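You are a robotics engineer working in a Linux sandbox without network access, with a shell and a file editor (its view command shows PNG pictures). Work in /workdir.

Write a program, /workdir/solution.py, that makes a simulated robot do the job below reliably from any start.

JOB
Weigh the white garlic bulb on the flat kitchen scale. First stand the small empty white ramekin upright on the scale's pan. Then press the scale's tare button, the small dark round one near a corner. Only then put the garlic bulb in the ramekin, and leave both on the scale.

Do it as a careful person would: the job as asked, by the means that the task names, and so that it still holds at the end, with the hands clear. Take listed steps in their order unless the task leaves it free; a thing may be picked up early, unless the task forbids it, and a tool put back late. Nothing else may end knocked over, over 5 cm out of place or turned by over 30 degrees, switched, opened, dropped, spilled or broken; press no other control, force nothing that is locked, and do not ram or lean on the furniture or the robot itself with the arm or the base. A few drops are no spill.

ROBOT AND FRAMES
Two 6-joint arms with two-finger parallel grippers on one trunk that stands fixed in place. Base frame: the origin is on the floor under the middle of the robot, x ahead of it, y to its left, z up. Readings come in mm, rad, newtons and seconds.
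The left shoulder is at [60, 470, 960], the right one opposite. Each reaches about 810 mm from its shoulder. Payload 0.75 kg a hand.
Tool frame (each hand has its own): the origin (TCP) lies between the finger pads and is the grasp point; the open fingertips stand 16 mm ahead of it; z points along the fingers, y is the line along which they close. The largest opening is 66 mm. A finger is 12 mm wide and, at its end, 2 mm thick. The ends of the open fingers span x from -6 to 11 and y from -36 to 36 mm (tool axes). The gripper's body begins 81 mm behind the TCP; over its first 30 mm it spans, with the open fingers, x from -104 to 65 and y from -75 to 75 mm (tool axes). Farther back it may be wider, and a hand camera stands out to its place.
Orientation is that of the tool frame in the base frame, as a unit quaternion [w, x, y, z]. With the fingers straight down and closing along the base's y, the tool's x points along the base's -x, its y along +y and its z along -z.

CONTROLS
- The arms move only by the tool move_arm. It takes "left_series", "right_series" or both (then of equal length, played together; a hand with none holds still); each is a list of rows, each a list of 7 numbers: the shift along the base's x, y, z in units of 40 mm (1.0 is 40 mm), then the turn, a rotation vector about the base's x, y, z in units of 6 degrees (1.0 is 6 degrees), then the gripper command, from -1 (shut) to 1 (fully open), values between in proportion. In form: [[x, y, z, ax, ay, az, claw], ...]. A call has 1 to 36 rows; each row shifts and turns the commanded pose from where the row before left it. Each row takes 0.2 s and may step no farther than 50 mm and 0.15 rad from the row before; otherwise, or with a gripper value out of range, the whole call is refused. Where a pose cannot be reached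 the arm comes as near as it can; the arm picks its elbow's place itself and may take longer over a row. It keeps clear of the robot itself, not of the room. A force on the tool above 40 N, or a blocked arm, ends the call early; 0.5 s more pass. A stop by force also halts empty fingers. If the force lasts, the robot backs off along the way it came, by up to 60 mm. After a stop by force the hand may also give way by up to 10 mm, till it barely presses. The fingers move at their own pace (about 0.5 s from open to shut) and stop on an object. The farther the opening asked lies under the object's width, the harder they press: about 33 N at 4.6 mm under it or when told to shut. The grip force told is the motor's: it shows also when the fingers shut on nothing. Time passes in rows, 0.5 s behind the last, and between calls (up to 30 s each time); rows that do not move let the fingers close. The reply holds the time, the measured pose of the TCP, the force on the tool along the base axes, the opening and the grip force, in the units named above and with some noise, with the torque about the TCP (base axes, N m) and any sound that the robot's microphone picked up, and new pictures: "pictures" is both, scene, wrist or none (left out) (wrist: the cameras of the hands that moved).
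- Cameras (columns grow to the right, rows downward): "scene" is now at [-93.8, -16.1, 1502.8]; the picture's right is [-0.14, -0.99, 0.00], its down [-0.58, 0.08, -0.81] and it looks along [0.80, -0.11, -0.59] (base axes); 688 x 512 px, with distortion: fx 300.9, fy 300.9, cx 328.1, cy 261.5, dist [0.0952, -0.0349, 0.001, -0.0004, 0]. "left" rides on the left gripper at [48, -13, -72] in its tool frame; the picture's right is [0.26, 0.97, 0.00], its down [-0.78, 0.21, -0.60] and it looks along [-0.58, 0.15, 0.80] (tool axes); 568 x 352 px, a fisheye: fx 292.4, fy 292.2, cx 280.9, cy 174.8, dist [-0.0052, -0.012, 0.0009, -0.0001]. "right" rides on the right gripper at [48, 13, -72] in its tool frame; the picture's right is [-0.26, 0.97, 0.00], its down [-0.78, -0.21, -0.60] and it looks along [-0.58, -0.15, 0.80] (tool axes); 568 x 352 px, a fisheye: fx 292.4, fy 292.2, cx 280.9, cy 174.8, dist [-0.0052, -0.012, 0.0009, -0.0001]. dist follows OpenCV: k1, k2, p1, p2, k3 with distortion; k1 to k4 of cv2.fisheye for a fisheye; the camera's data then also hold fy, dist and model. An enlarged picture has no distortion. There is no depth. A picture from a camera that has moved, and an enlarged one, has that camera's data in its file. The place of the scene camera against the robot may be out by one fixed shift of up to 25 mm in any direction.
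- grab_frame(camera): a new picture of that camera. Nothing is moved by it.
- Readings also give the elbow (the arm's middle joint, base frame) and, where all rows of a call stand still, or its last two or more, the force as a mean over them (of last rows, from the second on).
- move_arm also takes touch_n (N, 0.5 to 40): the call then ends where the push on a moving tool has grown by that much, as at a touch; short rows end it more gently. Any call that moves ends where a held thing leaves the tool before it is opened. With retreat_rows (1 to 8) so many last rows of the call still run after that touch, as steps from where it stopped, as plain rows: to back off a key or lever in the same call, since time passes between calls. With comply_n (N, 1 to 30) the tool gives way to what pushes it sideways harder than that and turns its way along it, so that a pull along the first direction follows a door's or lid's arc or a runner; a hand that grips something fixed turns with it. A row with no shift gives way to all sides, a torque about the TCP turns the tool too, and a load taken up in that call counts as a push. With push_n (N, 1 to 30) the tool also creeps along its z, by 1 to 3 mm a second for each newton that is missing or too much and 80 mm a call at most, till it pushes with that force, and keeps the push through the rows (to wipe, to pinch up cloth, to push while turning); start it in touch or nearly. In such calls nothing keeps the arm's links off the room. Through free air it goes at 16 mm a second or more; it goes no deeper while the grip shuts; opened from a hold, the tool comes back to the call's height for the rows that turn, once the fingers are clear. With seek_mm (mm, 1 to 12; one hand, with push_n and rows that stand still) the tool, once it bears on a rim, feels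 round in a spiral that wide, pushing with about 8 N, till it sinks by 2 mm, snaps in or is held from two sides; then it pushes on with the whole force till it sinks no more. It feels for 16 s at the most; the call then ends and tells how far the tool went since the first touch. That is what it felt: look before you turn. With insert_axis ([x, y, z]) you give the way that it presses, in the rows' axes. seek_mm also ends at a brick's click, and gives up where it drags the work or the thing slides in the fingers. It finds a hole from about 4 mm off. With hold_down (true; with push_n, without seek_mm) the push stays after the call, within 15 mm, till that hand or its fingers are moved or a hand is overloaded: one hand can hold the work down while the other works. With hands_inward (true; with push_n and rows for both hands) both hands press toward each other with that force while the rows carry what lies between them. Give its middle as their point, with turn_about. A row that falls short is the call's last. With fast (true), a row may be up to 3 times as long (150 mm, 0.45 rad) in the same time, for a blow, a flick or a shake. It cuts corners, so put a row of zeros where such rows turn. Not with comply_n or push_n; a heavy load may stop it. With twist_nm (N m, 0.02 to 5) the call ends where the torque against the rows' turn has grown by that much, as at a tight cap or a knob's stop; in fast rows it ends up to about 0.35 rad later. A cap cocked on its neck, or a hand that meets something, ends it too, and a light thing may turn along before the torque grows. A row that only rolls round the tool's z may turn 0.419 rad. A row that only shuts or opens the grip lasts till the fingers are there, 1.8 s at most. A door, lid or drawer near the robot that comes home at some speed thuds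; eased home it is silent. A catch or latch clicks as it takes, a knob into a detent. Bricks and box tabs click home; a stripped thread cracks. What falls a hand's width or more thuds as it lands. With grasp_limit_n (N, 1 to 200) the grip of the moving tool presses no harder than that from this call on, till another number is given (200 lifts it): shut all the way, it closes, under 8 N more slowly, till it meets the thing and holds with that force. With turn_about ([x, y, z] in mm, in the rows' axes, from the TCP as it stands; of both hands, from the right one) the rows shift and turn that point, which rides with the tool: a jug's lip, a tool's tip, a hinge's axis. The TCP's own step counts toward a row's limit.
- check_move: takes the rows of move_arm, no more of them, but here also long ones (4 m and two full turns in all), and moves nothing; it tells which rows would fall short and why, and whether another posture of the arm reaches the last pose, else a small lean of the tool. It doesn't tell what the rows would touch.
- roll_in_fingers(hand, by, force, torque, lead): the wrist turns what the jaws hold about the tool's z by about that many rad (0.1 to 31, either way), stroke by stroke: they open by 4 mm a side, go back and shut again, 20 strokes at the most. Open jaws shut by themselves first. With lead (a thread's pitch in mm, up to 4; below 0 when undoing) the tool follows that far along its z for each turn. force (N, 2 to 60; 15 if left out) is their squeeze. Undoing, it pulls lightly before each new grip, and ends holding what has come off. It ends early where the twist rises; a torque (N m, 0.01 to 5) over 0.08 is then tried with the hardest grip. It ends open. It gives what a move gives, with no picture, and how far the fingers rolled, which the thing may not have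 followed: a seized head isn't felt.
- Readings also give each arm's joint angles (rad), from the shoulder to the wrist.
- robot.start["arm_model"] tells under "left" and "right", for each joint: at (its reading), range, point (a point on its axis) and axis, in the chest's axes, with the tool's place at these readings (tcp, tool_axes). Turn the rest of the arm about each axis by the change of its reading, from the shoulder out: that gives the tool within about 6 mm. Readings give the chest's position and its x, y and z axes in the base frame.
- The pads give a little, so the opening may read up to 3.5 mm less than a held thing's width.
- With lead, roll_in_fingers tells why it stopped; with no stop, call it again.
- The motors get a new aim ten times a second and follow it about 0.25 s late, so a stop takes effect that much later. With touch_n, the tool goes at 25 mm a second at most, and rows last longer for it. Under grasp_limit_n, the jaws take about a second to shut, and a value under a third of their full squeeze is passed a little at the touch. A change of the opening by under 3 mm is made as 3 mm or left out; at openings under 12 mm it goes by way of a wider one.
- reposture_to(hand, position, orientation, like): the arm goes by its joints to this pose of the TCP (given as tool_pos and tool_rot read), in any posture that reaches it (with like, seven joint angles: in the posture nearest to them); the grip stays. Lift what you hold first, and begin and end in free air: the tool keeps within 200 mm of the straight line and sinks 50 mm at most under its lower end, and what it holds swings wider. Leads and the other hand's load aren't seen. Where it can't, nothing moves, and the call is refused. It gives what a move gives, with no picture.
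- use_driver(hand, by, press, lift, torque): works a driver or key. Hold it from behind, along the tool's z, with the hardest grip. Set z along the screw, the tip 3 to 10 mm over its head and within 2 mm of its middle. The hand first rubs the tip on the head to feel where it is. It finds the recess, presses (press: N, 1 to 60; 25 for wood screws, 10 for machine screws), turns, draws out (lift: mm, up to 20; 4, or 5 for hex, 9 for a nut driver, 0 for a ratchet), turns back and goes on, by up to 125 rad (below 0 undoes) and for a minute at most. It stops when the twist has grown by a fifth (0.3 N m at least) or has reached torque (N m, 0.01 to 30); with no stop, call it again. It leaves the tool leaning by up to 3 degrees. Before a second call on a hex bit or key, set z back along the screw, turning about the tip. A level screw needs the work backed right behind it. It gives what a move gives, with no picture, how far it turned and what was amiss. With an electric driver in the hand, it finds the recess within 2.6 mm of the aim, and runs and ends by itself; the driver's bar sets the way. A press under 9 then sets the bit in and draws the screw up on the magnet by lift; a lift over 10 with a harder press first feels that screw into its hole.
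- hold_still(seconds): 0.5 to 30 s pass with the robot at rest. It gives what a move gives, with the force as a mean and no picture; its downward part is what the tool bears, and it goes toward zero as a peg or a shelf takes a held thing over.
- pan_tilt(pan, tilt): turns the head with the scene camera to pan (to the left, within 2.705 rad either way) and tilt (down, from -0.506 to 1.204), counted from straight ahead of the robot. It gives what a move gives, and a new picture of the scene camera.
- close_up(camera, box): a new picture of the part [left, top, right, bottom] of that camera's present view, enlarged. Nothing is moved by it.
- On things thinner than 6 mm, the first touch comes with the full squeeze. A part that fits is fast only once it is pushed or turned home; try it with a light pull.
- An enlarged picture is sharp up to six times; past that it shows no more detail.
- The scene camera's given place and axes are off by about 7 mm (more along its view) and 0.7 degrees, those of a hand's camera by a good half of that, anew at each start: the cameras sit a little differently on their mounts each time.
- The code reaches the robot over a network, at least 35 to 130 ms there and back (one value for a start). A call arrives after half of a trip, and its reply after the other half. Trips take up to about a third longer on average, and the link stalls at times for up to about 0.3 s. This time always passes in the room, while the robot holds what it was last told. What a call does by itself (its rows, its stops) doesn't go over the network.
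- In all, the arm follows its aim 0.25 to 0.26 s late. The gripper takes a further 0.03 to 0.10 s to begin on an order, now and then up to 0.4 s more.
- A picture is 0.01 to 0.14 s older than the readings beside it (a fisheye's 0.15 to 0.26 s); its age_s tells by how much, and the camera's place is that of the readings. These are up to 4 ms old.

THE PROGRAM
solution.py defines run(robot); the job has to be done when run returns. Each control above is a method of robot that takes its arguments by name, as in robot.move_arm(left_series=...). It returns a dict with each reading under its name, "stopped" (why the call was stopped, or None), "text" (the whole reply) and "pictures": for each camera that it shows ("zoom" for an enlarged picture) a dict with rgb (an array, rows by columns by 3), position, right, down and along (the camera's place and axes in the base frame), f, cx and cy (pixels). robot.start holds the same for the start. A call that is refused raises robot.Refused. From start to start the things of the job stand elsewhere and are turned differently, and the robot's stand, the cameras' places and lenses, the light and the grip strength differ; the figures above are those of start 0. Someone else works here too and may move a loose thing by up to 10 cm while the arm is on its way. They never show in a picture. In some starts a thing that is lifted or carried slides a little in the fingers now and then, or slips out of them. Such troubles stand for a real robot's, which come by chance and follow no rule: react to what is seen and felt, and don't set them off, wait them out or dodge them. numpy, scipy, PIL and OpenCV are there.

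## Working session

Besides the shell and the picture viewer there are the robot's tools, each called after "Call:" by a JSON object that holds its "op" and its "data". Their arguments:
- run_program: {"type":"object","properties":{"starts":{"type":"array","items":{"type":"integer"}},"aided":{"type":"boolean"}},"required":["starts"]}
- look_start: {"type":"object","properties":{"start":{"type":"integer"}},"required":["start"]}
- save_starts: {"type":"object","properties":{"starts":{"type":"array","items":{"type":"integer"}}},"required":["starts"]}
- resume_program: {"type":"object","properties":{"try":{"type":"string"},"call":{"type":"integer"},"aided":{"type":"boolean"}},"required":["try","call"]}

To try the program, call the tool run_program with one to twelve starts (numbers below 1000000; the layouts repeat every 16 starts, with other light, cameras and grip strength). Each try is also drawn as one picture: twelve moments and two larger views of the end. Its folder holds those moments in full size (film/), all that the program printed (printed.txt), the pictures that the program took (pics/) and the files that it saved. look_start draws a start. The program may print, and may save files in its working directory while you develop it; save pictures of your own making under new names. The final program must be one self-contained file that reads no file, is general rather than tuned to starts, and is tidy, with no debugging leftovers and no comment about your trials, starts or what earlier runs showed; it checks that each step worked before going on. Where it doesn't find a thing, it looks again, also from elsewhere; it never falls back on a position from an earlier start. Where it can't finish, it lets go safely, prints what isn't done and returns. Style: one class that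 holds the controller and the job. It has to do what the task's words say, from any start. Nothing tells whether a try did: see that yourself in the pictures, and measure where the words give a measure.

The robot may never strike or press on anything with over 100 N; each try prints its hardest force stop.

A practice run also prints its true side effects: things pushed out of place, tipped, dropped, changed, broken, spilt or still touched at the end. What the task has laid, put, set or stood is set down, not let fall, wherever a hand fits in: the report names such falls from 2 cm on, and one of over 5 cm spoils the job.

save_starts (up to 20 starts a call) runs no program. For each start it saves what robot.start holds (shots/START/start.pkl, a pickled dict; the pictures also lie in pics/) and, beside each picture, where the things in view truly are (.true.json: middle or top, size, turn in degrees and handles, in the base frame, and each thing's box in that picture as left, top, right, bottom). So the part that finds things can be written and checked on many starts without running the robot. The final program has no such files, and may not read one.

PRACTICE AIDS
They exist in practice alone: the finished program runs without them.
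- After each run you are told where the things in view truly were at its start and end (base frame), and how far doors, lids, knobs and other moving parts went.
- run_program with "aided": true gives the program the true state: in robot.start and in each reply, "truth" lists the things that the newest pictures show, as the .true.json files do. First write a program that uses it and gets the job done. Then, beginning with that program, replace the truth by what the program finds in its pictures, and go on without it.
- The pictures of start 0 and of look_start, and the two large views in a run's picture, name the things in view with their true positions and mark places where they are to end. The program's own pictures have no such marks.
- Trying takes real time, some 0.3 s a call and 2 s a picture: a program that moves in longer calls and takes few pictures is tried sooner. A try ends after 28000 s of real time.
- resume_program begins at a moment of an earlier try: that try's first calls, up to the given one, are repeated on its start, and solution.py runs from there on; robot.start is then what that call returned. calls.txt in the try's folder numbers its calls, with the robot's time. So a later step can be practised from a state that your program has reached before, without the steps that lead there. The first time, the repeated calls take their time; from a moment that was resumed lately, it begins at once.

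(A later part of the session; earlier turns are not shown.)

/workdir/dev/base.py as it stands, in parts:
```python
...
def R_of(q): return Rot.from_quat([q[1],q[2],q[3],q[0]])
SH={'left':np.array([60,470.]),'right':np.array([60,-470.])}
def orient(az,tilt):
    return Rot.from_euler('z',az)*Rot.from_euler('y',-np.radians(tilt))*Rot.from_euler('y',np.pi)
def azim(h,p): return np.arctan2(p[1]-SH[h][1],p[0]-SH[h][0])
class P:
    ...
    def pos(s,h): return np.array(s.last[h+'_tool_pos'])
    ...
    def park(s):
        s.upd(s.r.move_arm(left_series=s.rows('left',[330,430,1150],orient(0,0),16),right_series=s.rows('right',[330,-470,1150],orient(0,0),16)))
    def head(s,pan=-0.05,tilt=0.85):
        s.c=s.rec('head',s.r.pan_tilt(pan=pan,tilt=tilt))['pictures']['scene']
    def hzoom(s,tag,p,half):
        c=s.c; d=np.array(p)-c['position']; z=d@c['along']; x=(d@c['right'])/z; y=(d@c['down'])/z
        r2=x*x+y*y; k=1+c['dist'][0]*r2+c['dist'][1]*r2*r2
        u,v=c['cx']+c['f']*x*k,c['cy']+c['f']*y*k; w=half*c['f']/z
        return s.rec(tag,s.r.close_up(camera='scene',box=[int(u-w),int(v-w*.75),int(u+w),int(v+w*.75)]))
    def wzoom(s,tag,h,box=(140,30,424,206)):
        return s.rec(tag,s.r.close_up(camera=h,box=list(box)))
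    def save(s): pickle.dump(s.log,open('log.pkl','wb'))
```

View /workdir/dev/m1.png

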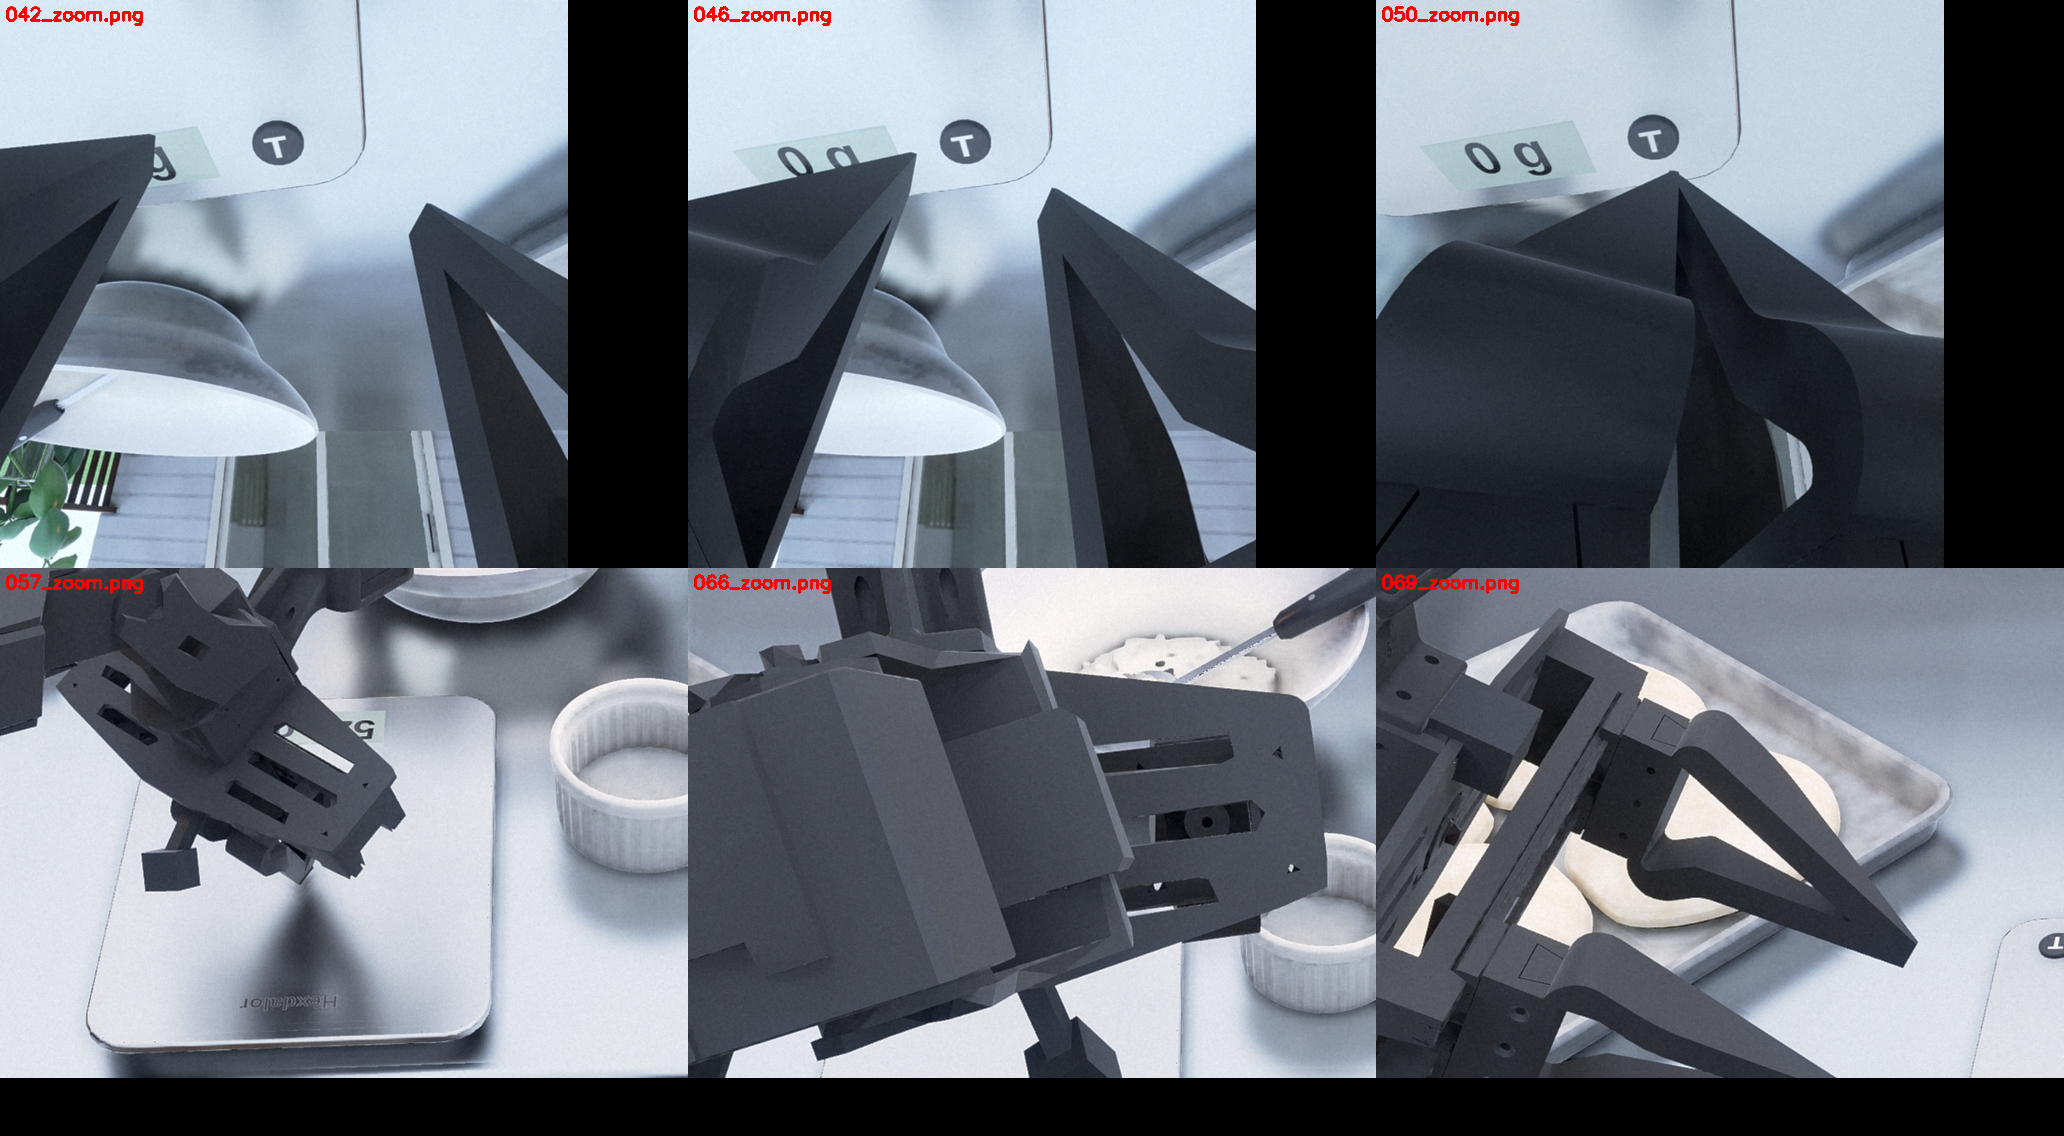

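```bash
cd /workdir; cat > dev/an1.py <<'E'
import pickle, numpy as np, sys
sys.path.insert(0,'dev')
from base import *
log=pickle.load(open('runs/005_start0/log.pkl','rb'))
d=dict(log)['open 1']; z=d['pictures']['zoom']; s=d['state']
Rt=R_of(s['left_tool_rot']).as_matrix(); pt=np.array(s['left_tool_pos'])
C=Rt.T@(z['position']-pt); A=Rt.T@np.array([z['right'],z['down'],z['along']]).T
print(C,A.T)
def ray(u,v): return A@np.array([(u-z['cx'])/z['f'],(v-z['cy'])/z['f'],1])
def tri(obs):
    M=np.zeros((3,3));b=np.zeros(3)
    for (u,v),dy in obs:
        r=ray(u,v); r/=np.linalg.norm(r); P=np.eye(3)-np.outer(r,r); M+=P; b+=P@(C-[0,dy,0])
    return np.linalg.solve(M,b)
print('tip L',tri([((153,134),-33),((227,153),-16.5),((298,171),0)]))
print('tip R',tri([((429,203),33),((366,188),16.5),((299,171),0)]))
print('lowcorner R',tri([((410,235),33),((350,221),16.5)]))
def onx(u,v,x): r=ray(u,v); return C+r*(x-C[0])/r[0]
for p in ((153,134),(100,139),(0,148),(429,203),(500,256),(568,309)): print(p,onx(*p,6).round(1),onx(*p,9).round(1))
E
python3 dev/an1.py
cat dev/base.py > solution.py; cat >> solution.py <<'E'
BOX=(110,10,452,200)
def run(robot):
    s=P(robot); J=[]
    go=s.go
    def G(h,p,R,tag=''):
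        go(h,p,R,tag); J.append((h,s.cmd[h][0].copy(),s.cmd[h][1].as_matrix(),s.last[h+'_joint angles'],s.pos(h),s.last[h+'_ft_force']))
    s.park(); s.head(-0.05,0.85)
    T0=dict(s.T); print(list(T0))
    s.hzoom('over',[450,-50,920],400)
    for n,hw in (('ramekin',150),('garlic bulb',150),('kitchen scale',170)): s.hzoom('H '+n,T0[n]['centre'],hw)
    for n in ('garlic bulb','ramekin','kitchen scale tare button'):
        p=np.array(T0[n]['centre'],float)
        h='right' if np.linalg.norm(p[:2]-SH['right'])<np.linalg.norm(p[:2]-SH['left']) else 'left'
        D=np.linalg.norm(p[:2]-SH[h]); tilt=np.clip((D-530)/4,10,30)
        R=orient(azim(h,p),tilt)
        if n=='ramekin': p=p+R.apply([0,42 if h=='left' else -42,0])+[0,0,14]; s.g[h]=0.3
        elif n=='garlic bulb': s.g[h]=1
        else: s.g[h]=-1
        for back in (170,120,75):
            G(h,p-R.apply([0,0,back]),R)
            if back<150: s.wzoom(f'W {n} {h} {back}',h,BOX)
        G(h,p-R.apply([0,0,170]),R)
        s.g[h]=1
        G(h,[330,470*np.sign(SH[h][1]),1150],orient(0,0))
    s.log.append(('J',J)); s.log.append(('model',robot.start['arm_model']))
    s.save()
E
```

```text
[ 47.74496845 -14.32416957 -72.39728001] [[ 0.25566453  0.96680957 -0.00161966]
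 [-0.77664975  0.20435311 -0.59586115]
 [-0.57566402  0.15353629  0.80315724]]
tip L [10.61571129 -0.38499732 12.08345812]
tip R [10.53742568 -0.10568961 11.91847707]
lowcorner R [ 0.65743538 -0.34018003 12.13154609]
(153, 134) [  6.  -35.8  23. ] [  9.  -34.2  16.2]
(100, 139) [  6.  -45.   13.5] [  9.  -42.8   7.3]
(0, 148) [  6.  -58.5  -0.2] [  9.  -55.3  -5.4]
(429, 203) [ 6.  38.6 22.3] [ 9.  34.8 15.5]
(500, 256) [ 6.  50.6  2.3] [ 9.  45.9 -3. ]
(568, 309) [  6.   58.9 -13.2] [  9.   53.6 -17.5]
```

Call:
{"op": "run_program", "data": {"starts": [16,17,18,19,20,21,22,23,24,25,26,31], "aided": true}}

```text
start 16: the program ran to its end; ended at 32 s after 27 calls; force stops 0; side effects: none; picture: runs/006_start16/film.png
truly, at the start (base frame, mm): ramekin middle [509.0, -37.0, 923.0], turned 85.0 degrees; kitchen scale pan top [452.0, 120.0, 918.0], turned 90.0 degrees; kitchen scale tare button middle [556.0, 175.0, 919.0], slid to -0.0 (shut 0.0, open 2.0); garlic bulb middle [396.0, -165.0, 926.0], turned -118.0 degrees; kitchen scale middle [470.0, 120.0, 909.0], turned 90.0 degrees; tomato middle [430.0, -300.0, 925.0], turned 90.0 degrees
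truly, at the end (base frame, mm): ramekin middle [509.0, -37.0, 923.0], turned 85.0 degrees; kitchen scale pan top [452.0, 120.0, 918.0], turned 90.0 degrees; kitchen scale tare button middle [556.0, 175.0, 919.0], slid to -0.0 (shut 0.0, open 2.0); garlic bulb middle [396.0, -165.0, 926.0], turned -118.0 degrees; dough ball middle [462.0, 551.0, 919.0]; tomato middle [430.0, -300.0, 925.0], turned 90.0 degrees; dough ball middle [575.0, 479.0, 922.0]; dough ball middle [556.0, 653.0, 918.0]; baking tray middle [613.0, 518.0, 913.0], turned 139.0 degrees; dough ball middle [667.0, 381.0, 917.0]; dough ball middle [669.0, 571.0, 918.0]; kitchen scale middle [470.0, 120.0, 909.0], turned 90.0 degrees
truly, parts that move: kitchen scale tare button slides from 0 (shut) to 2 (open) mm: -0 at the start, -0 to -0 on the way, -0 at the end
['ramekin', 'kitchen scale pan', 'kitchen scale tare button', 'garlic bulb', 'kitchen scale', 'tomato', 'dough ball', 'baking tray']
 right t 8.0 cmd [ 374.1 -184.8 1093.4] err [-3.6 -4.7 -2.2] rot [-0.7  0.5 -0.6] F [-11.3, -9.5, -8.1] w 66.0 0.1 None
 right t 9.0 cmd [ 380.6 -179.  1044.2] err [-1.6 -2.3  2.6] rot [-0.1 -0.4 -0.2] F [1.1, 2.0, 6.4] w 66.0 0.1 None
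 right t 10.1 cmd [ 386.4 -173.8  999.9] err [-3.1 -3.4  1. ] rot [-0.2 -0.3 -0.1] F [0.7, 2.1, 6.3] w 66.0 0.1 None
 right t 11.4 cmd [ 374.1 -184.8 1093.4] err [  0.2  -1.1 -18.6] rot [-1.5  1.3 -0.2] F [0.9, -0.9, -8.2] w 66.0 0.0 None
 right t 13.9 cmd [ 330. -470. 1150.] err [ 4.7  0.6 -6.9] rot [-0.3  1.3  0.3] F [1.0, 0.2, -7.4] w 66.0 0.1 None
 right t 16.9 cmd [ 489.5 -114.2 1093. ] err [-1.  -3.2 -5.9] rot [-0.6  0.3 -0.7] F [-16.9, -13.7, -9.7] w 43.0 0.1 None
 right t 17.9 cmd [ 503.8 -100.4 1047.1] err [-0.2 -2.4 -0.3] rot [-0.2 -0.1 -0.6] F [3.5, 3.0, 6.9] w 43.0 0.1 None
 right t 19.0 cmd [ 516.7  -87.9 1005.8] err [ 0.8 -2.2 -0.7] rot [-0.3 -0.  -0.6] F [3.3, 1.8, 5.4] w 43.0 0.1 None
 right t 20.4 cmd [ 489.5 -114.2 1093. ] err [  3.2   3.1 -28.7] rot [-1.8  1.7 -0.3] F [-0.6, 0.1, -8.4] w 43.0 0.0 None
 right t 23.4 cmd [ 330. -470. 1150.] err [ 3.5  1.8 -4. ] rot [-0.2  0.6  0.1] F [12.2, 1.1, 8.1] w 66.0 0.1 None
 left t 25.8 cmd [ 526.2  192.7 1085.4] err [-1.9  4.6 -0.6] rot [-0.4  1.2  0.3] F [-21.5, 13.0, -13.0] w 0.0 26.1 None
 left t 26.8 cmd [ 535.   187.5 1036.5] err [  0.7   1.8 -20. ] rot [0.4 2.6 0.2] F [27.0, -14.9, 7.8] w 0.0 26.1 None
 left t 27.9 cmd [542.8 182.8 992.4] err [-0.2  1.3 -4.4] rot [-0.4  1.2 -0.1] F [10.4, -5.4, 5.4] w 0.0 26.0 None
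 left t 29.3 cmd [ 526.2  192.7 1085.4] err [-1.4  3.4 -0.3] rot [-0.6  0.6 -0.2] F [-21.7, 13.2, -12.5] w 0.0 26.0 None
 left t 31.9 cmd [ 330.  470. 1150.] err [ 9.5 -2.1  0.1] rot [-0.9  0.5 -0.5] F [11.8, 0.0, 7.5] w 65.9 0.0 None

start 17: the program ran to its end; ended at 29 s after 27 calls; force stops 0; side effects: none; picture: runs/006_start17/film.png
truly, at the start (base frame, mm): ramekin middle [341.0, -94.0, 923.0], turned -138.0 degrees; kitchen scale pan top [352.0, 120.0, 918.0], turned 90.0 degrees; kitchen scale tare button middle [456.0, 175.0, 919.0], slid to -0.0 (shut 0.0, open 2.0); garlic bulb middle [395.0, -203.0, 926.0], turned -164.0 degrees; kitchen scale middle [370.0, 120.0, 909.0], turned 90.0 degrees; tomato middle [330.0, -300.0, 925.0], turned 90.0 degrees; flour bowl middle [615.0, 46.0, 940.0], turned 90.0 degrees; serving spoon middle [619.0, 1.0, 955.0], turned 93.0 degrees; basil sprig middle [673.0, -144.0, 986.0], turned 88.0 degrees; basil sprig middle [677.0, -194.0, 995.0], turned 89.0 degrees
truly, at the end (base frame, mm): ramekin middle [341.0, -94.0, 923.0], turned -138.0 degrees; kitchen scale pan top [352.0, 120.0, 918.0], turned 90.0 degrees; kitchen scale tare button middle [456.0, 175.0, 919.0], slid to -0.0 (shut 0.0, open 2.0); garlic bulb middle [395.0, -203.0, 926.0], turned -164.0 degrees; dough ball middle [362.0, 551.0, 919.0]; dough ball middle [475.0, 479.0, 922.0]; tomato middle [330.0, -300.0, 925.0], turned 90.0 degrees; baking tray middle [513.0, 518.0, 913.0], turned 139.0 degrees; dough ball middle [456.0, 653.0, 918.0]; dough ball middle [567.0, 381.0, 917.0]; dough ball middle [569.0, 571.0, 918.0]; dough ball middle [665.0, 479.0, 917.0]; kitchen scale middle [370.0, 120.0, 909.0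], turned 90.0 degrees
truly, parts that move: kitchen scale tare button slides from 0 (shut) to 2 (open) mm: -0 at the start, -0 to -0 on the way, -0 at the end
['ramekin', 'kitchen scale pan', 'kitchen scale tare button', 'garlic bulb', 'kitchen scale', 'tomato', 'flour bowl', 'serving spoon', 'basil sprig', 'dough ball', 'baking tray']
 right t 7.5 cmd [ 371.9 -221.4 1093.4] err [-4.2 -5.1  2.9] rot [ 0.4  1.2 -0.5] F [-9.6, -8.1, -6.0] w 66.0 0.2 None
 right t 8.5 cmd [ 378.7 -216.  1044.2] err [-2.  -3.2  8. ] rot [ 0.8  0.6 -0.1] F [1.1, 0.3, 6.8] w 66.0 0.1 None
 right t 9.5 cmd [ 384.8 -211.1  999.9] err [-1.9 -3.5  8.5] rot [ 0.8  0.6 -0.1] F [1.2, 0.1, 6.6] w 66.0 0.1 None
 right t 10.8 cmd [ 371.9 -221.4 1093.4] err [  1.2  -0.  -10.1] rot [-0.2  2.1  0.2] F [1.3, 0.2, -7.6] w 66.0 0.0 None
 right t 12.9 cmd [ 330. -470. 1150.] err [ 2.4  1.4 -2.4] rot [1.1 1.1 0.2] F [0.7, 0.1, -7.5] w 66.0 0.0 None
 right t 15.6 cmd [ 357.  -142.8 1104.4] err [-3.  -4.9  2.2] rot [ 0.2  1.2 -0.5] F [-10.9, -12.1, -6.9] w 43.0 0.1 None
 right t 16.6 cmd [ 362.2 -135.8 1055.2] err [-2.8 -3.4  7.1] rot [ 0.8  0.8 -0.2] F [1.3, 0.6, 6.5] w 43.0 0.1 None
 right t 17.6 cmd [ 366.8 -129.6 1010.9] err [-1.6 -3.5  6.5] rot [ 0.7  0.7 -0.2] F [1.8, 1.3, 6.0] w 43.0 0.0 None
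 right t 18.9 cmd [ 357.  -142.8 1104.4] err [  1.    1.6 -13.3] rot [-0.8  2.1  0.3] F [0.6, 1.5, -7.9] w 43.0 0.0 None
 right t 21.4 cmd [ 330. -470. 1150.] err [ 2.2 -0.2 -2.5] rot [1.3 1.3 0.2] F [1.4, -0.3, -7.4] w 66.0 0.0 None
 left t 23.6 cmd [ 432.3  192.6 1086.4] err [-2.8  6.2  2.6] rot [-0.3  1.2  0.2] F [-14.1, 11.1, -7.7] w 0.0 26.5 None
 left t 24.5 cmd [ 439.3  187.4 1037.2] err [-1.2  4.1  8. ] rot [-0.9  0.4  0.1] F [2.1, -1.9, 7.2] w 0.0 25.7 None
 left t 25.6 cmd [445.6 182.8 992.9] err [-1.2  3.9  7.7] rot [-0.9  0.4 -0. ] F [3.1, -1.2, 6.1] w 0.0 25.8 None
 left t 26.8 cmd [ 432.3  192.6 1086.4] err [  2.2   0.7 -14.8] rot [ 0.5  2.3 -0.2] F [0.0, 1.3, -9.0] w 0.0 25.1 None
 left t 29.2 cmd [ 330.  470. 1150.] err [ 4.9 -0.1  1.6] rot [-1.   0.3 -0.2] F [13.1, -0.5, 8.5] w 65.8 0.0 None

start 18: the program ran to its end; ended at 31 s after 27 calls; force stops 0; side effects: none; picture: runs/006_start18/film.png
truly, at the start (base frame, mm): ramekin middle [352.0, -69.0, 923.0], turned 179.0 degrees; kitchen scale pan top [402.0, 120.0, 918.0], turned 90.0 degrees; kitchen scale tare button middle [506.0, 175.0, 919.0], slid to -0.0 (shut 0.0, open 2.0); garlic bulb middle [466.0, -188.0, 926.0], turned -135.0 degrees; kitchen scale middle [420.0, 120.0, 909.0], turned 90.0 degrees; tomato middle [380.0, -300.0, 925.0], turned 90.0 degrees; serving spoon middle [669.0, 1.0, 955.0], turned 93.0 degrees; flour bowl middle [665.0, 46.0, 940.0], turned 90.0 degrees
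truly, at the end (base frame, mm): ramekin middle [352.0, -69.0, 923.0], turned 179.0 degrees; kitchen scale pan top [402.0, 120.0, 918.0], turned 90.0 degrees; kitchen scale tare button middle [506.0, 175.0, 919.0], slid to -0.0 (shut 0.0, open 2.0); garlic bulb middle [466.0, -188.0, 926.0], turned -135.0 degrees; dough ball middle [412.0, 551.0, 919.0]; tomato middle [380.0, -300.0, 925.0], turned 90.0 degrees; dough ball middle [525.0, 479.0, 922.0]; baking tray middle [563.0, 518.0, 913.0], turned 139.0 degrees; dough ball middle [506.0, 653.0, 918.0]; dough ball middle [617.0, 381.0, 917.0]; dough ball middle [619.0, 571.0, 918.0]; kitchen scale middle [420.0, 120.0, 909.0], turned 90.0 degrees; dough ball middle [715.0, 479.0, 917.0]
truly, parts that move: kitchen scale tare button slides from 0 (shut) to 2 (open) mm: -0 at the start, -0 to -0 on the way, -0 at the end
['ramekin', 'kitchen scale pan', 'kitchen scale tare button', 'garlic bulb', 'kitchen scale', 'tomato', 'serving spoon', 'flour bowl', 'dough ball', 'baking tray']
 right t 7.8 cmd [ 441.8 -204.8 1093.4] err [-1.8 -3.9  1.1] rot [ 0.7  1.  -0.4] F [-14.9, -9.8, -10.7] w 65.9 0.1 None
 right t 8.8 cmd [ 448.9 -199.9 1044.2] err [-0.5 -2.4  7. ] rot [ 1.   0.4 -0.2] F [2.5, 1.0, 6.3] w 65.9 0.1 None
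 right t 9.9 cmd [ 455.3 -195.4  999.9] err [-0.8 -2.   7.1] rot [ 1.   0.4 -0.1] F [3.6, 2.0, 6.6] w 65.9 0.0 None
 right t 11.2 cmd [ 441.8 -204.8 1093.4] err [  1.8   0.1 -17.1] rot [-0.2  2.4  0.1] F [0.1, -0.4, -8.3] w 65.9 0.1 None
 right t 13.5 cmd [ 330. -470. 1150.] err [5.6 0.  1. ] rot [1.1 0.2 0.1] F [11.8, 0.5, 7.9] w 65.9 0.0 None
 right t 16.3 cmd [ 368.6 -117.6 1104.4] err [-1.6 -4.1  1.7] rot [ 0.4  1.1 -0.4] F [-12.8, -14.7, -12.8] w 43.0 0.1 None
 right t 17.3 cmd [ 373.7 -110.6 1055.2] err [-0.6 -3.5  6.6] rot [0.7 0.7 0. ] F [2.5, 3.2, 7.8] w 43.0 0.1 None
 right t 18.4 cmd [ 378.3 -104.3 1010.9] err [-0.4 -3.7  6.2] rot [ 0.7  0.7 -0.3] F [2.4, 1.9, 6.1] w 43.0 0.1 None
 right t 19.7 cmd [ 368.6 -117.6 1104.4] err [  1.   -0.5 -11.9] rot [-0.6  1.8  0.2] F [-3.1, -3.9, -8.8] w 43.0 0.0 None
 right t 22.5 cmd [ 330. -470. 1150.] err [ 3.7  1.1 -2. ] rot [1.1 1.  0. ] F [1.7, 0.9, -6.7] w 65.9 0.0 None
 left t 24.9 cmd [ 481.4  191.3 1086.4] err [-1.7  3.8  1.7] rot [-0.9  0.9  0.1] F [-19.5, 13.2, -13.4] w 0.0 25.0 None
 left t 25.9 cmd [ 488.6  186.5 1037.2] err [-1.8  2.8  7.1] rot [-1.   0.6 -0.1] F [4.0, -3.0, 8.2] w 0.0 24.8 None
 left t 26.9 cmd [495.1 182.2 992.9] err [-1.8  2.7  7.2] rot [-1.   0.6 -0.1] F [3.3, -1.8, 7.3] w 0.0 25.0 None
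 left t 28.2 cmd [ 481.4  191.3 1086.4] err [  2.2   0.2 -17.4] rot [ 0.2  2.4 -0.3] F [-3.2, 1.9, -8.9] w 0.0 24.7 None
 left t 30.8 cmd [ 330.  470. 1150.] err [ 5.3 -0.4  1.8] rot [-1.3  0.6 -0.2] F [13.1, -1.5, 7.3] w 65.9 0.1 None

start 19: the program ran to its end; ended at 32 s after 27 calls; force stops 0; side effects: none; picture: runs/006_start19/film.png
truly, at the start (base frame, mm): ramekin middle [444.0, -24.0, 923.0], turned 58.0 degrees; kitchen scale pan top [402.0, 170.0, 918.0], turned 90.0 degrees; kitchen scale tare button middle [506.0, 225.0, 919.0], slid to -0.0 (shut 0.0, open 2.0); garlic bulb middle [440.0, -135.0, 926.0], turned 109.0 degrees; kitchen scale middle [420.0, 170.0, 909.0], turned 90.0 degrees; tomato middle [380.0, -250.0, 925.0], turned 90.0 degrees; flour bowl middle [665.0, 96.0, 940.0], turned 90.0 degrees; serving spoon middle [669.0, 51.0, 955.0], turned 93.0 degrees
truly, at the end (base frame, mm): ramekin middle [444.0, -24.0, 923.0], turned 58.0 degrees; kitchen scale pan top [402.0, 170.0, 918.0], turned 90.0 degrees; kitchen scale tare button middle [506.0, 225.0, 919.0], slid to -0.0 (shut 0.0, open 2.0); garlic bulb middle [440.0, -135.0, 926.0], turned 109.0 degrees; dough ball middle [412.0, 601.0, 919.0]; dough ball middle [525.0, 529.0, 922.0]; tomato middle [380.0, -250.0, 925.0], turned 90.0 degrees; baking tray middle [563.0, 568.0, 913.0], turned 139.0 degrees; dough ball middle [617.0, 431.0, 917.0]; dough ball middle [506.0, 703.0, 918.0]; kitchen scale middle [420.0, 170.0, 909.0], turned 90.0 degrees; dough ball middle [619.0, 621.0, 918.0]
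truly, parts that move: kitchen scale tare button slides from 0 (shut) to 2 (open) mm: -0 at the start, -0 to -0 on the way, -0 at the end
['ramekin', 'kitchen scale pan', 'kitchen scale tare button', 'garlic bulb', 'kitchen scale', 'tomato', 'flour bowl', 'serving spoon', 'dough ball', 'baking tray']
 right t 8.2 cmd [ 417.9 -154.5 1093.4] err [-5.  -6.9  0.9] rot [ 0.2  1.3 -0.5] F [-14.4, -13.0, -9.1] w 66.0 0.0 None
 right t 9.2 cmd [ 424.4 -148.8 1044.2] err [-2.5 -3.9  9. ] rot [ 0.9  0.4 -0.2] F [2.6, 1.9, 7.1] w 66.0 0.1 None
 right t 10.4 cmd [ 430.2 -143.6  999.9] err [-2.4 -4.1  8.8] rot [ 0.8  0.4 -0.3] F [2.8, 2.0, 7.4] w 66.0 0.0 None
 right t 11.8 cmd [ 417.9 -154.5 1093.4] err [  0.5  -0.2 -12.6] rot [-0.5  1.8  0.3] F [-5.1, -2.9, -8.7] w 66.0 0.1 None
 right t 14.4 cmd [ 330. -470. 1150.] err [4.2 1.8 0. ] rot [1.  1.1 0.1] F [9.1, 0.4, 1.5] w 66.0 0.1 None
 right t 17.5 cmd [ 447.8  -84.  1101.5] err [-1.7 -3.8  1.4] rot [ 0.1  1.3 -0.3] F [-19.8, -21.1, -15.8] w 43.0 0.0 None
 right t 18.5 cmd [ 456.   -74.4 1053.1] err [  1.8  -1.1 -19.5] rot [-1.3  2.8 -0.3] F [26.4, 24.3, 10.3] w 43.0 0.0 None
 right t 19.7 cmd [ 463.5  -65.8 1009.6] err [ 0.5 -3.4 -9.6] rot [-0.6  2.1 -0.3] F [15.6, 15.8, 7.4] w 43.0 0.0 None
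 right t 21.1 cmd [ 447.8  -84.  1101.5] err [ 0.6 -0.1  2.8] rot [0.4 1.  0.4] F [-17.4, -15.7, -12.6] w 43.0 0.1 None
 right t 24.1 cmd [ 330. -470. 1150.] err [ 5.9 -0.5  1.4] rot [1.3 0.9 0.1] F [14.1, 0.4, 9.2] w 66.0 0.1 None
 left t 26.3 cmd [ 480.1  239.2 1086.4] err [-1.5  2.9  0.8] rot [-0.3  0.9  0.4] F [-15.7, 8.7, -7.9] w 0.0 23.2 None
 left t 27.3 cmd [ 487.7  235.  1037.2] err [-0.4  2.   7.3] rot [-0.6  0.1  0.1] F [2.7, -0.3, 5.8] w 0.0 22.8 None
 left t 28.5 cmd [494.6 231.3 992.9] err [-0.4  2.6  6.3] rot [-0.6  0.2  0.1] F [1.7, -0.7, 6.2] w 0.0 22.5 None
 left t 29.8 cmd [ 480.1  239.2 1086.4] err [  2.6  -1.5 -17.8] rot [ 0.5  2.2 -0.2] F [0.2, -0.8, -7.6] w 0.0 23.1 None
 left t 32.2 cmd [ 330.  470. 1150.] err [ 6.5 -3.7  0.3] rot [-0.7  0.3 -0.2] F [11.9, -0.6, 7.2] w 66.0 0.1 None

start 20: the program ran to its end; ended at 31 s after 27 calls; force stops 0; side effects: none; picture: runs/006_start20/film.png
truly, at the start (base frame, mm): ramekin middle [432.0, -133.0, 923.0], turned 0.0 degrees; kitchen scale pan top [452.0, 70.0, 918.0], turned 90.0 degrees; kitchen scale tare button middle [556.0, 125.0, 919.0], slid to -0.0 (shut 0.0, open 2.0); garlic bulb middle [387.0, -251.0, 926.0], turned 106.0 degrees; kitchen scale middle [470.0, 70.0, 909.0], turned 90.0 degrees; tomato middle [430.0, -350.0, 925.0], turned 90.0 degrees
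truly, at the end (base frame, mm): ramekin middle [432.0, -133.0, 923.0], turned 0.0 degrees; kitchen scale pan top [452.0, 70.0, 918.0], turned 90.0 degrees; kitchen scale tare button middle [556.0, 125.0, 919.0], slid to -0.0 (shut 0.0, open 2.0); garlic bulb middle [387.0, -251.0, 926.0], turned 106.0 degrees; dough ball middle [462.0, 501.0, 919.0]; tomato middle [430.0, -350.0, 925.0], turned 90.0 degrees; dough ball middle [575.0, 429.0, 922.0]; dough ball middle [556.0, 603.0, 918.0]; baking tray middle [613.0, 468.0, 913.0], turned 139.0 degrees; dough ball middle [669.0, 521.0, 918.0]; dough ball middle [667.0, 331.0, 917.0]
truly, parts that move: kitchen scale tare button slides from 0 (shut) to 2 (open) mm: -0 at the start, -0 to -0 on the way, -0 at the end
['ramekin', 'kitchen scale pan', 'kitchen scale tare button', 'garlic bulb', 'kitchen scale', 'tomato', 'dough ball', 'baking tray']
 right t 7.7 cmd [ 362.5 -267.4 1093.4] err [-2.6 -5.5  1.4] rot [ 0.4  0.9 -0.4] F [-10.4, -7.0, -6.6] w 66.0 0.1 None
 right t 8.7 cmd [ 369.7 -262.6 1044.2] err [-0.7 -2.7  7.1] rot [ 0.9  0.2 -0.3] F [-0.1, -0.8, 5.8] w 66.0 0.0 None
 right t 9.8 cmd [ 376.2 -258.2  999.9] err [-0.8 -2.4  5.5] rot [ 0.9  0.2 -0.3] F [0.9, -0.4, 4.5] w 66.0 0.1 None
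 right t 11.2 cmd [ 362.5 -267.4 1093.4] err [  0.4   1.  -13.1] rot [-0.2  2.   0.1] F [2.4, 0.8, -6.8] w 66.0 0.0 None
 right t 13.3 cmd [ 330. -470. 1150.] err [ 1.7 -1.1 -2.8] rot [0.9 0.9 0.2] F [-2.1, 0.6, -8.2] w 66.0 0.1 None
 right t 15.7 cmd [ 438.3 -183.9 1104.4] err [-1.8 -3.5 -2.5] rot [ 0.4  0.9 -0.2] F [-14.0, -11.0, -8.1] w 43.0 0.0 None
 right t 16.8 cmd [ 444.8 -178.1 1055.2] err [-1.5 -1.9  0.8] rot [ 0.7  0.3 -0.1] F [2.2, 0.9, 6.5] w 43.0 0.0 None
 right t 17.9 cmd [ 450.5 -172.9 1010.9] err [-2.3 -2.1  2.6] rot [ 0.7  0.2 -0.1] F [2.4, -0.3, 6.0] w 43.0 0.0 None
 right t 19.3 cmd [ 438.3 -183.9 1104.4] err [  0.6   2.5 -14.6] rot [-0.3  1.6  0.4] F [-4.0, -2.1, -6.6] w 43.0 0.0 None
 right t 21.7 cmd [ 330. -470. 1150.] err [ 6.3  2.6 -2. ] rot [0.9 0.6 0.2] F [13.1, 0.9, 7.5] w 66.0 0.0 None
 left t 24.3 cmd [ 511.6  155.9 1080.2] err [-0.5  4.6  1. ] rot [-0.4  1.   0. ] F [-20.6, 13.9, -13.3] w 0.0 24.3 None
 left t 25.4 cmd [ 524.7  146.8 1032.8] err [0.4 2.4 7.4] rot [-0.8  0.4 -0.1] F [4.2, -2.0, 6.9] w 0.0 24.4 None
 left t 26.5 cmd [536.4 138.6 990.1] err [-0.6  2.5  6.6] rot [-0.8  0.5 -0.2] F [4.3, -3.0, 6.4] w 0.0 24.2 None
 left t 27.8 cmd [ 511.6  155.9 1080.2] err [  2.3   0.2 -19.6] rot [ 0.8  2.6 -0.4] F [-1.4, 0.5, -8.3] w 0.0 24.1 None
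 left t 30.8 cmd [ 330.  470. 1150.] err [5.7 1.6 1.6] rot [-1.1  0.5 -0.2] F [11.8, -0.6, 6.8] w 66.0 0.1 None

start 21: the program ran to its end; ended at 29 s after 27 calls; force stops 0; side effects: none; picture: runs/006_start21/film.png
truly, at the start (base frame, mm): ramekin middle [368.0, -171.0, 923.0], turned 136.0 degrees; kitchen scale pan top [402.0, 70.0, 918.0], turned 90.0 degrees; kitchen scale tare button middle [506.0, 125.0, 919.0], slid to -0.0 (shut 0.0, open 2.0); garlic bulb middle [459.0, -304.0, 926.0], turned 97.0 degrees; dough ball middle [412.0, 501.0, 919.0]; tomato middle [380.0, -350.0, 925.0], turned 90.0 degrees; dough ball middle [525.0, 429.0, 922.0]; dough ball middle [506.0, 603.0, 918.0]; baking tray middle [563.0, 468.0, 913.0], turned 139.0 degrees; kitchen scale middle [420.0, 70.0, 909.0], turned 90.0 degrees; dough ball middle [619.0, 521.0, 918.0]; dough ball middle [617.0, 331.0, 917.0]; serving spoon middle [669.0, -49.0, 955.0], turned 93.0 degrees
truly, at the end (base frame, mm): ramekin middle [368.0, -171.0, 923.0], turned 136.0 degrees; kitchen scale pan top [402.0, 70.0, 918.0], turned 90.0 degrees; kitchen scale tare button middle [506.0, 125.0, 919.0], slid to -0.0 (shut 0.0, open 2.0); garlic bulb middle [459.0, -304.0, 926.0], turned 97.0 degrees; dough ball middle [412.0, 501.0, 919.0]; tomato middle [380.0, -350.0, 925.0], turned 90.0 degrees; dough ball middle [525.0, 429.0, 922.0]; dough ball middle [506.0, 603.0, 918.0]; baking tray middle [563.0, 468.0, 913.0], turned 139.0 degrees; dough ball middle [619.0, 521.0, 918.0]; dough ball middle [617.0, 331.0, 917.0]; dough ball middle [715.0, 429.0, 917.0]
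truly, parts that move: kitchen scale tare button slides from 0 (shut) to 2 (open) mm: -0 at the start, -0 to -0 on the way, -0 at the end
['ramekin', 'kitchen scale pan', 'kitchen scale tare button', 'garlic bulb', 'dough ball', 'tomato', 'baking tray', 'kitchen scale', 'serving spoon']
 right t 7.3 cmd [ 431.7 -315.3 1093.4] err [-5.2 -4.1 -1.1] rot [ 0.8  1.  -0.4] F [-13.2, -6.5, -8.6] w 66.0 0.1 None
 right t 8.3 cmd [ 439.8 -312.  1044.2] err [-3.  -2.5  4. ] rot [ 1.1  0.  -0.2] F [1.6, 0.5, 6.9] w 66.0 0.1 None
 right t 9.5 cmd [ 447.  -309.   999.9] err [-4.4 -3.3  6.2] rot [ 0.9 -0.   0.2] F [1.7, 1.8, 6.9] w 66.0 0.0 None
 right t 10.8 cmd [ 431.7 -315.3 1093.4] err [ -0.1  -0.5 -13.6] rot [0.1 2.3 0. ] F [0.6, -0.4, -9.0] w 66.0 0.2 None
 right t 12.6 cmd [ 330. -470. 1150.] err [ 4.   1.  -2.4] rot [0.8 0.2 0.2] F [13.6, 1.3, 8.6] w 66.0 0.1 None
 right t 14.8 cmd [ 376.1 -221.7 1104.4] err [-2.8 -3.3 -3.9] rot [ 0.1  1.2 -0.6] F [-12.2, -9.9, -9.0] w 43.0 0.1 None
 right t 15.8 cmd [ 382.3 -215.6 1055.2] err [-1.9 -1.8  4.5] rot [ 0.9  0.2 -0.4] F [2.9, 2.5, 7.6] w 43.0 0.1 None
 right t 16.9 cmd [ 387.9 -210.2 1010.9] err [-0.  -1.5  6.1] rot [ 0.7  0.1 -0.1] F [1.7, 2.0, 6.8] w 43.0 0.2 None
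 right t 18.3 cmd [ 376.1 -221.7 1104.4] err [  2.6   1.1 -13.2] rot [-0.7  2.1  0.2] F [-0.4, 0.7, -8.4] w 43.0 0.1 None
 right t 20.5 cmd [ 330. -470. 1150.] err [ 4.1  2.  -4.6] rot [1.  1.3 0.3] F [0.5, 1.2, -8.3] w 66.0 0.0 None
 left t 23.1 cmd [ 482.7  143.1 1086.4] err [ 2.4  3.5 -1.7] rot [0.1 0.3 0.4] F [-22.2, 17.1, -14.2] w 0.0 23.3 None
 left t 24.1 cmd [ 489.5  137.7 1037.2] err [  4.4   0.6 -22.9] rot [1.4 1.9 0.2] F [25.3, -20.0, 8.0] w 0.0 22.9 None
 left t 25.2 cmd [495.7 133.  992.9] err [  1.8   2.4 -15.6] rot [0.9 1.3 0.2] F [17.6, -13.1, 4.9] w 0.0 23.8 None
 left t 26.6 cmd [ 482.7  143.1 1086.4] err [ 3.3  0.5 -2.1] rot [-0.   0.2  0.1] F [-21.7, 16.9, -13.7] w 0.0 23.4 None
 left t 29.4 cmd [ 330.  470. 1150.] err [ 6.3 -1.8 -4.7] rot [-0.1  0.7 -0.1] F [13.8, -0.4, 7.7] w 66.0 0.0 None

start 22: the program ran to its end; ended at 30 s after 27 calls; force stops 0; side effects: none; picture: runs/006_start22/film.png
truly, at the start (base frame, mm): ramekin middle [436.0, -52.0, 923.0], turned 32.0 degrees; kitchen scale pan top [452.0, 120.0, 918.0], turned 90.0 degrees; kitchen scale tare button middle [556.0, 175.0, 919.0], slid to -0.0 (shut 0.0, open 2.0); garlic bulb middle [472.0, -169.0, 926.0], turned -74.0 degrees; kitchen scale middle [470.0, 120.0, 909.0], turned 90.0 degrees; tomato middle [430.0, -300.0, 925.0], turned 90.0 degrees
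truly, at the end (base frame, mm): ramekin middle [436.0, -52.0, 923.0], turned 32.0 degrees; kitchen scale pan top [452.0, 120.0, 918.0], turned 90.0 degrees; kitchen scale tare button middle [556.0, 175.0, 919.0], slid to -0.0 (shut 0.0, open 2.0); garlic bulb middle [472.0, -169.0, 926.0], turned -74.0 degrees; dough ball middle [462.0, 551.0, 919.0]; tomato middle [430.0, -300.0, 925.0], turned 90.0 degrees; dough ball middle [575.0, 479.0, 922.0]; dough ball middle [556.0, 653.0, 918.0]; baking tray middle [613.0, 518.0, 913.0], turned 139.0 degrees; dough ball middle [667.0, 381.0, 917.0]; dough ball middle [669.0, 571.0, 918.0]; kitchen scale middle [470.0, 120.0, 909.0], turned 90.0 degrees
truly, parts that move: kitchen scale tare button slides from 0 (shut) to 2 (open) mm: -0 at the start, -0 to -0 on the way, -0 at the end
['ramekin', 'kitchen scale pan', 'kitchen scale tare button', 'garlic bulb', 'kitchen scale', 'tomato', 'dough ball', 'baking tray']
 right t 7.8 cmd [ 448.2 -186.4 1093.4] err [-2.4 -3.6  0.6] rot [ 0.4  1.1 -0.1] F [-17.5, -12.7, -11.9] w 65.9 0.1 None
 right t 8.7 cmd [ 455.2 -181.3 1044.2] err [-0.8 -2.7  7.3] rot [ 0.8  0.5 -0. ] F [4.1, 1.7, 7.4] w 65.9 0.0 None
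 right t 9.7 cmd [ 461.5 -176.7  999.9] err [-0.4 -2.7  7.1] rot [ 0.8  0.5 -0. ] F [3.9, 2.1, 6.4] w 65.9 0.0 None
 right t 10.9 cmd [ 448.2 -186.4 1093.4] err [  2.3   0.2 -11.1] rot [-0.3  1.9  0.3] F [-7.0, -5.6, -10.7] w 65.9 0.2 None
 right t 13.3 cmd [ 330. -470. 1150.] err [5.5 0.1 1.4] rot [1.  0.6 0.3] F [13.7, 0.8, 9.2] w 65.9 0.1 None
 right t 16.3 cmd [ 447.5 -102.  1104.4] err [ 0.2 -3.7 -0.4] rot [ 0.2  1.1 -0.3] F [-14.5, -13.3, -10.2] w 42.8 0.0 None
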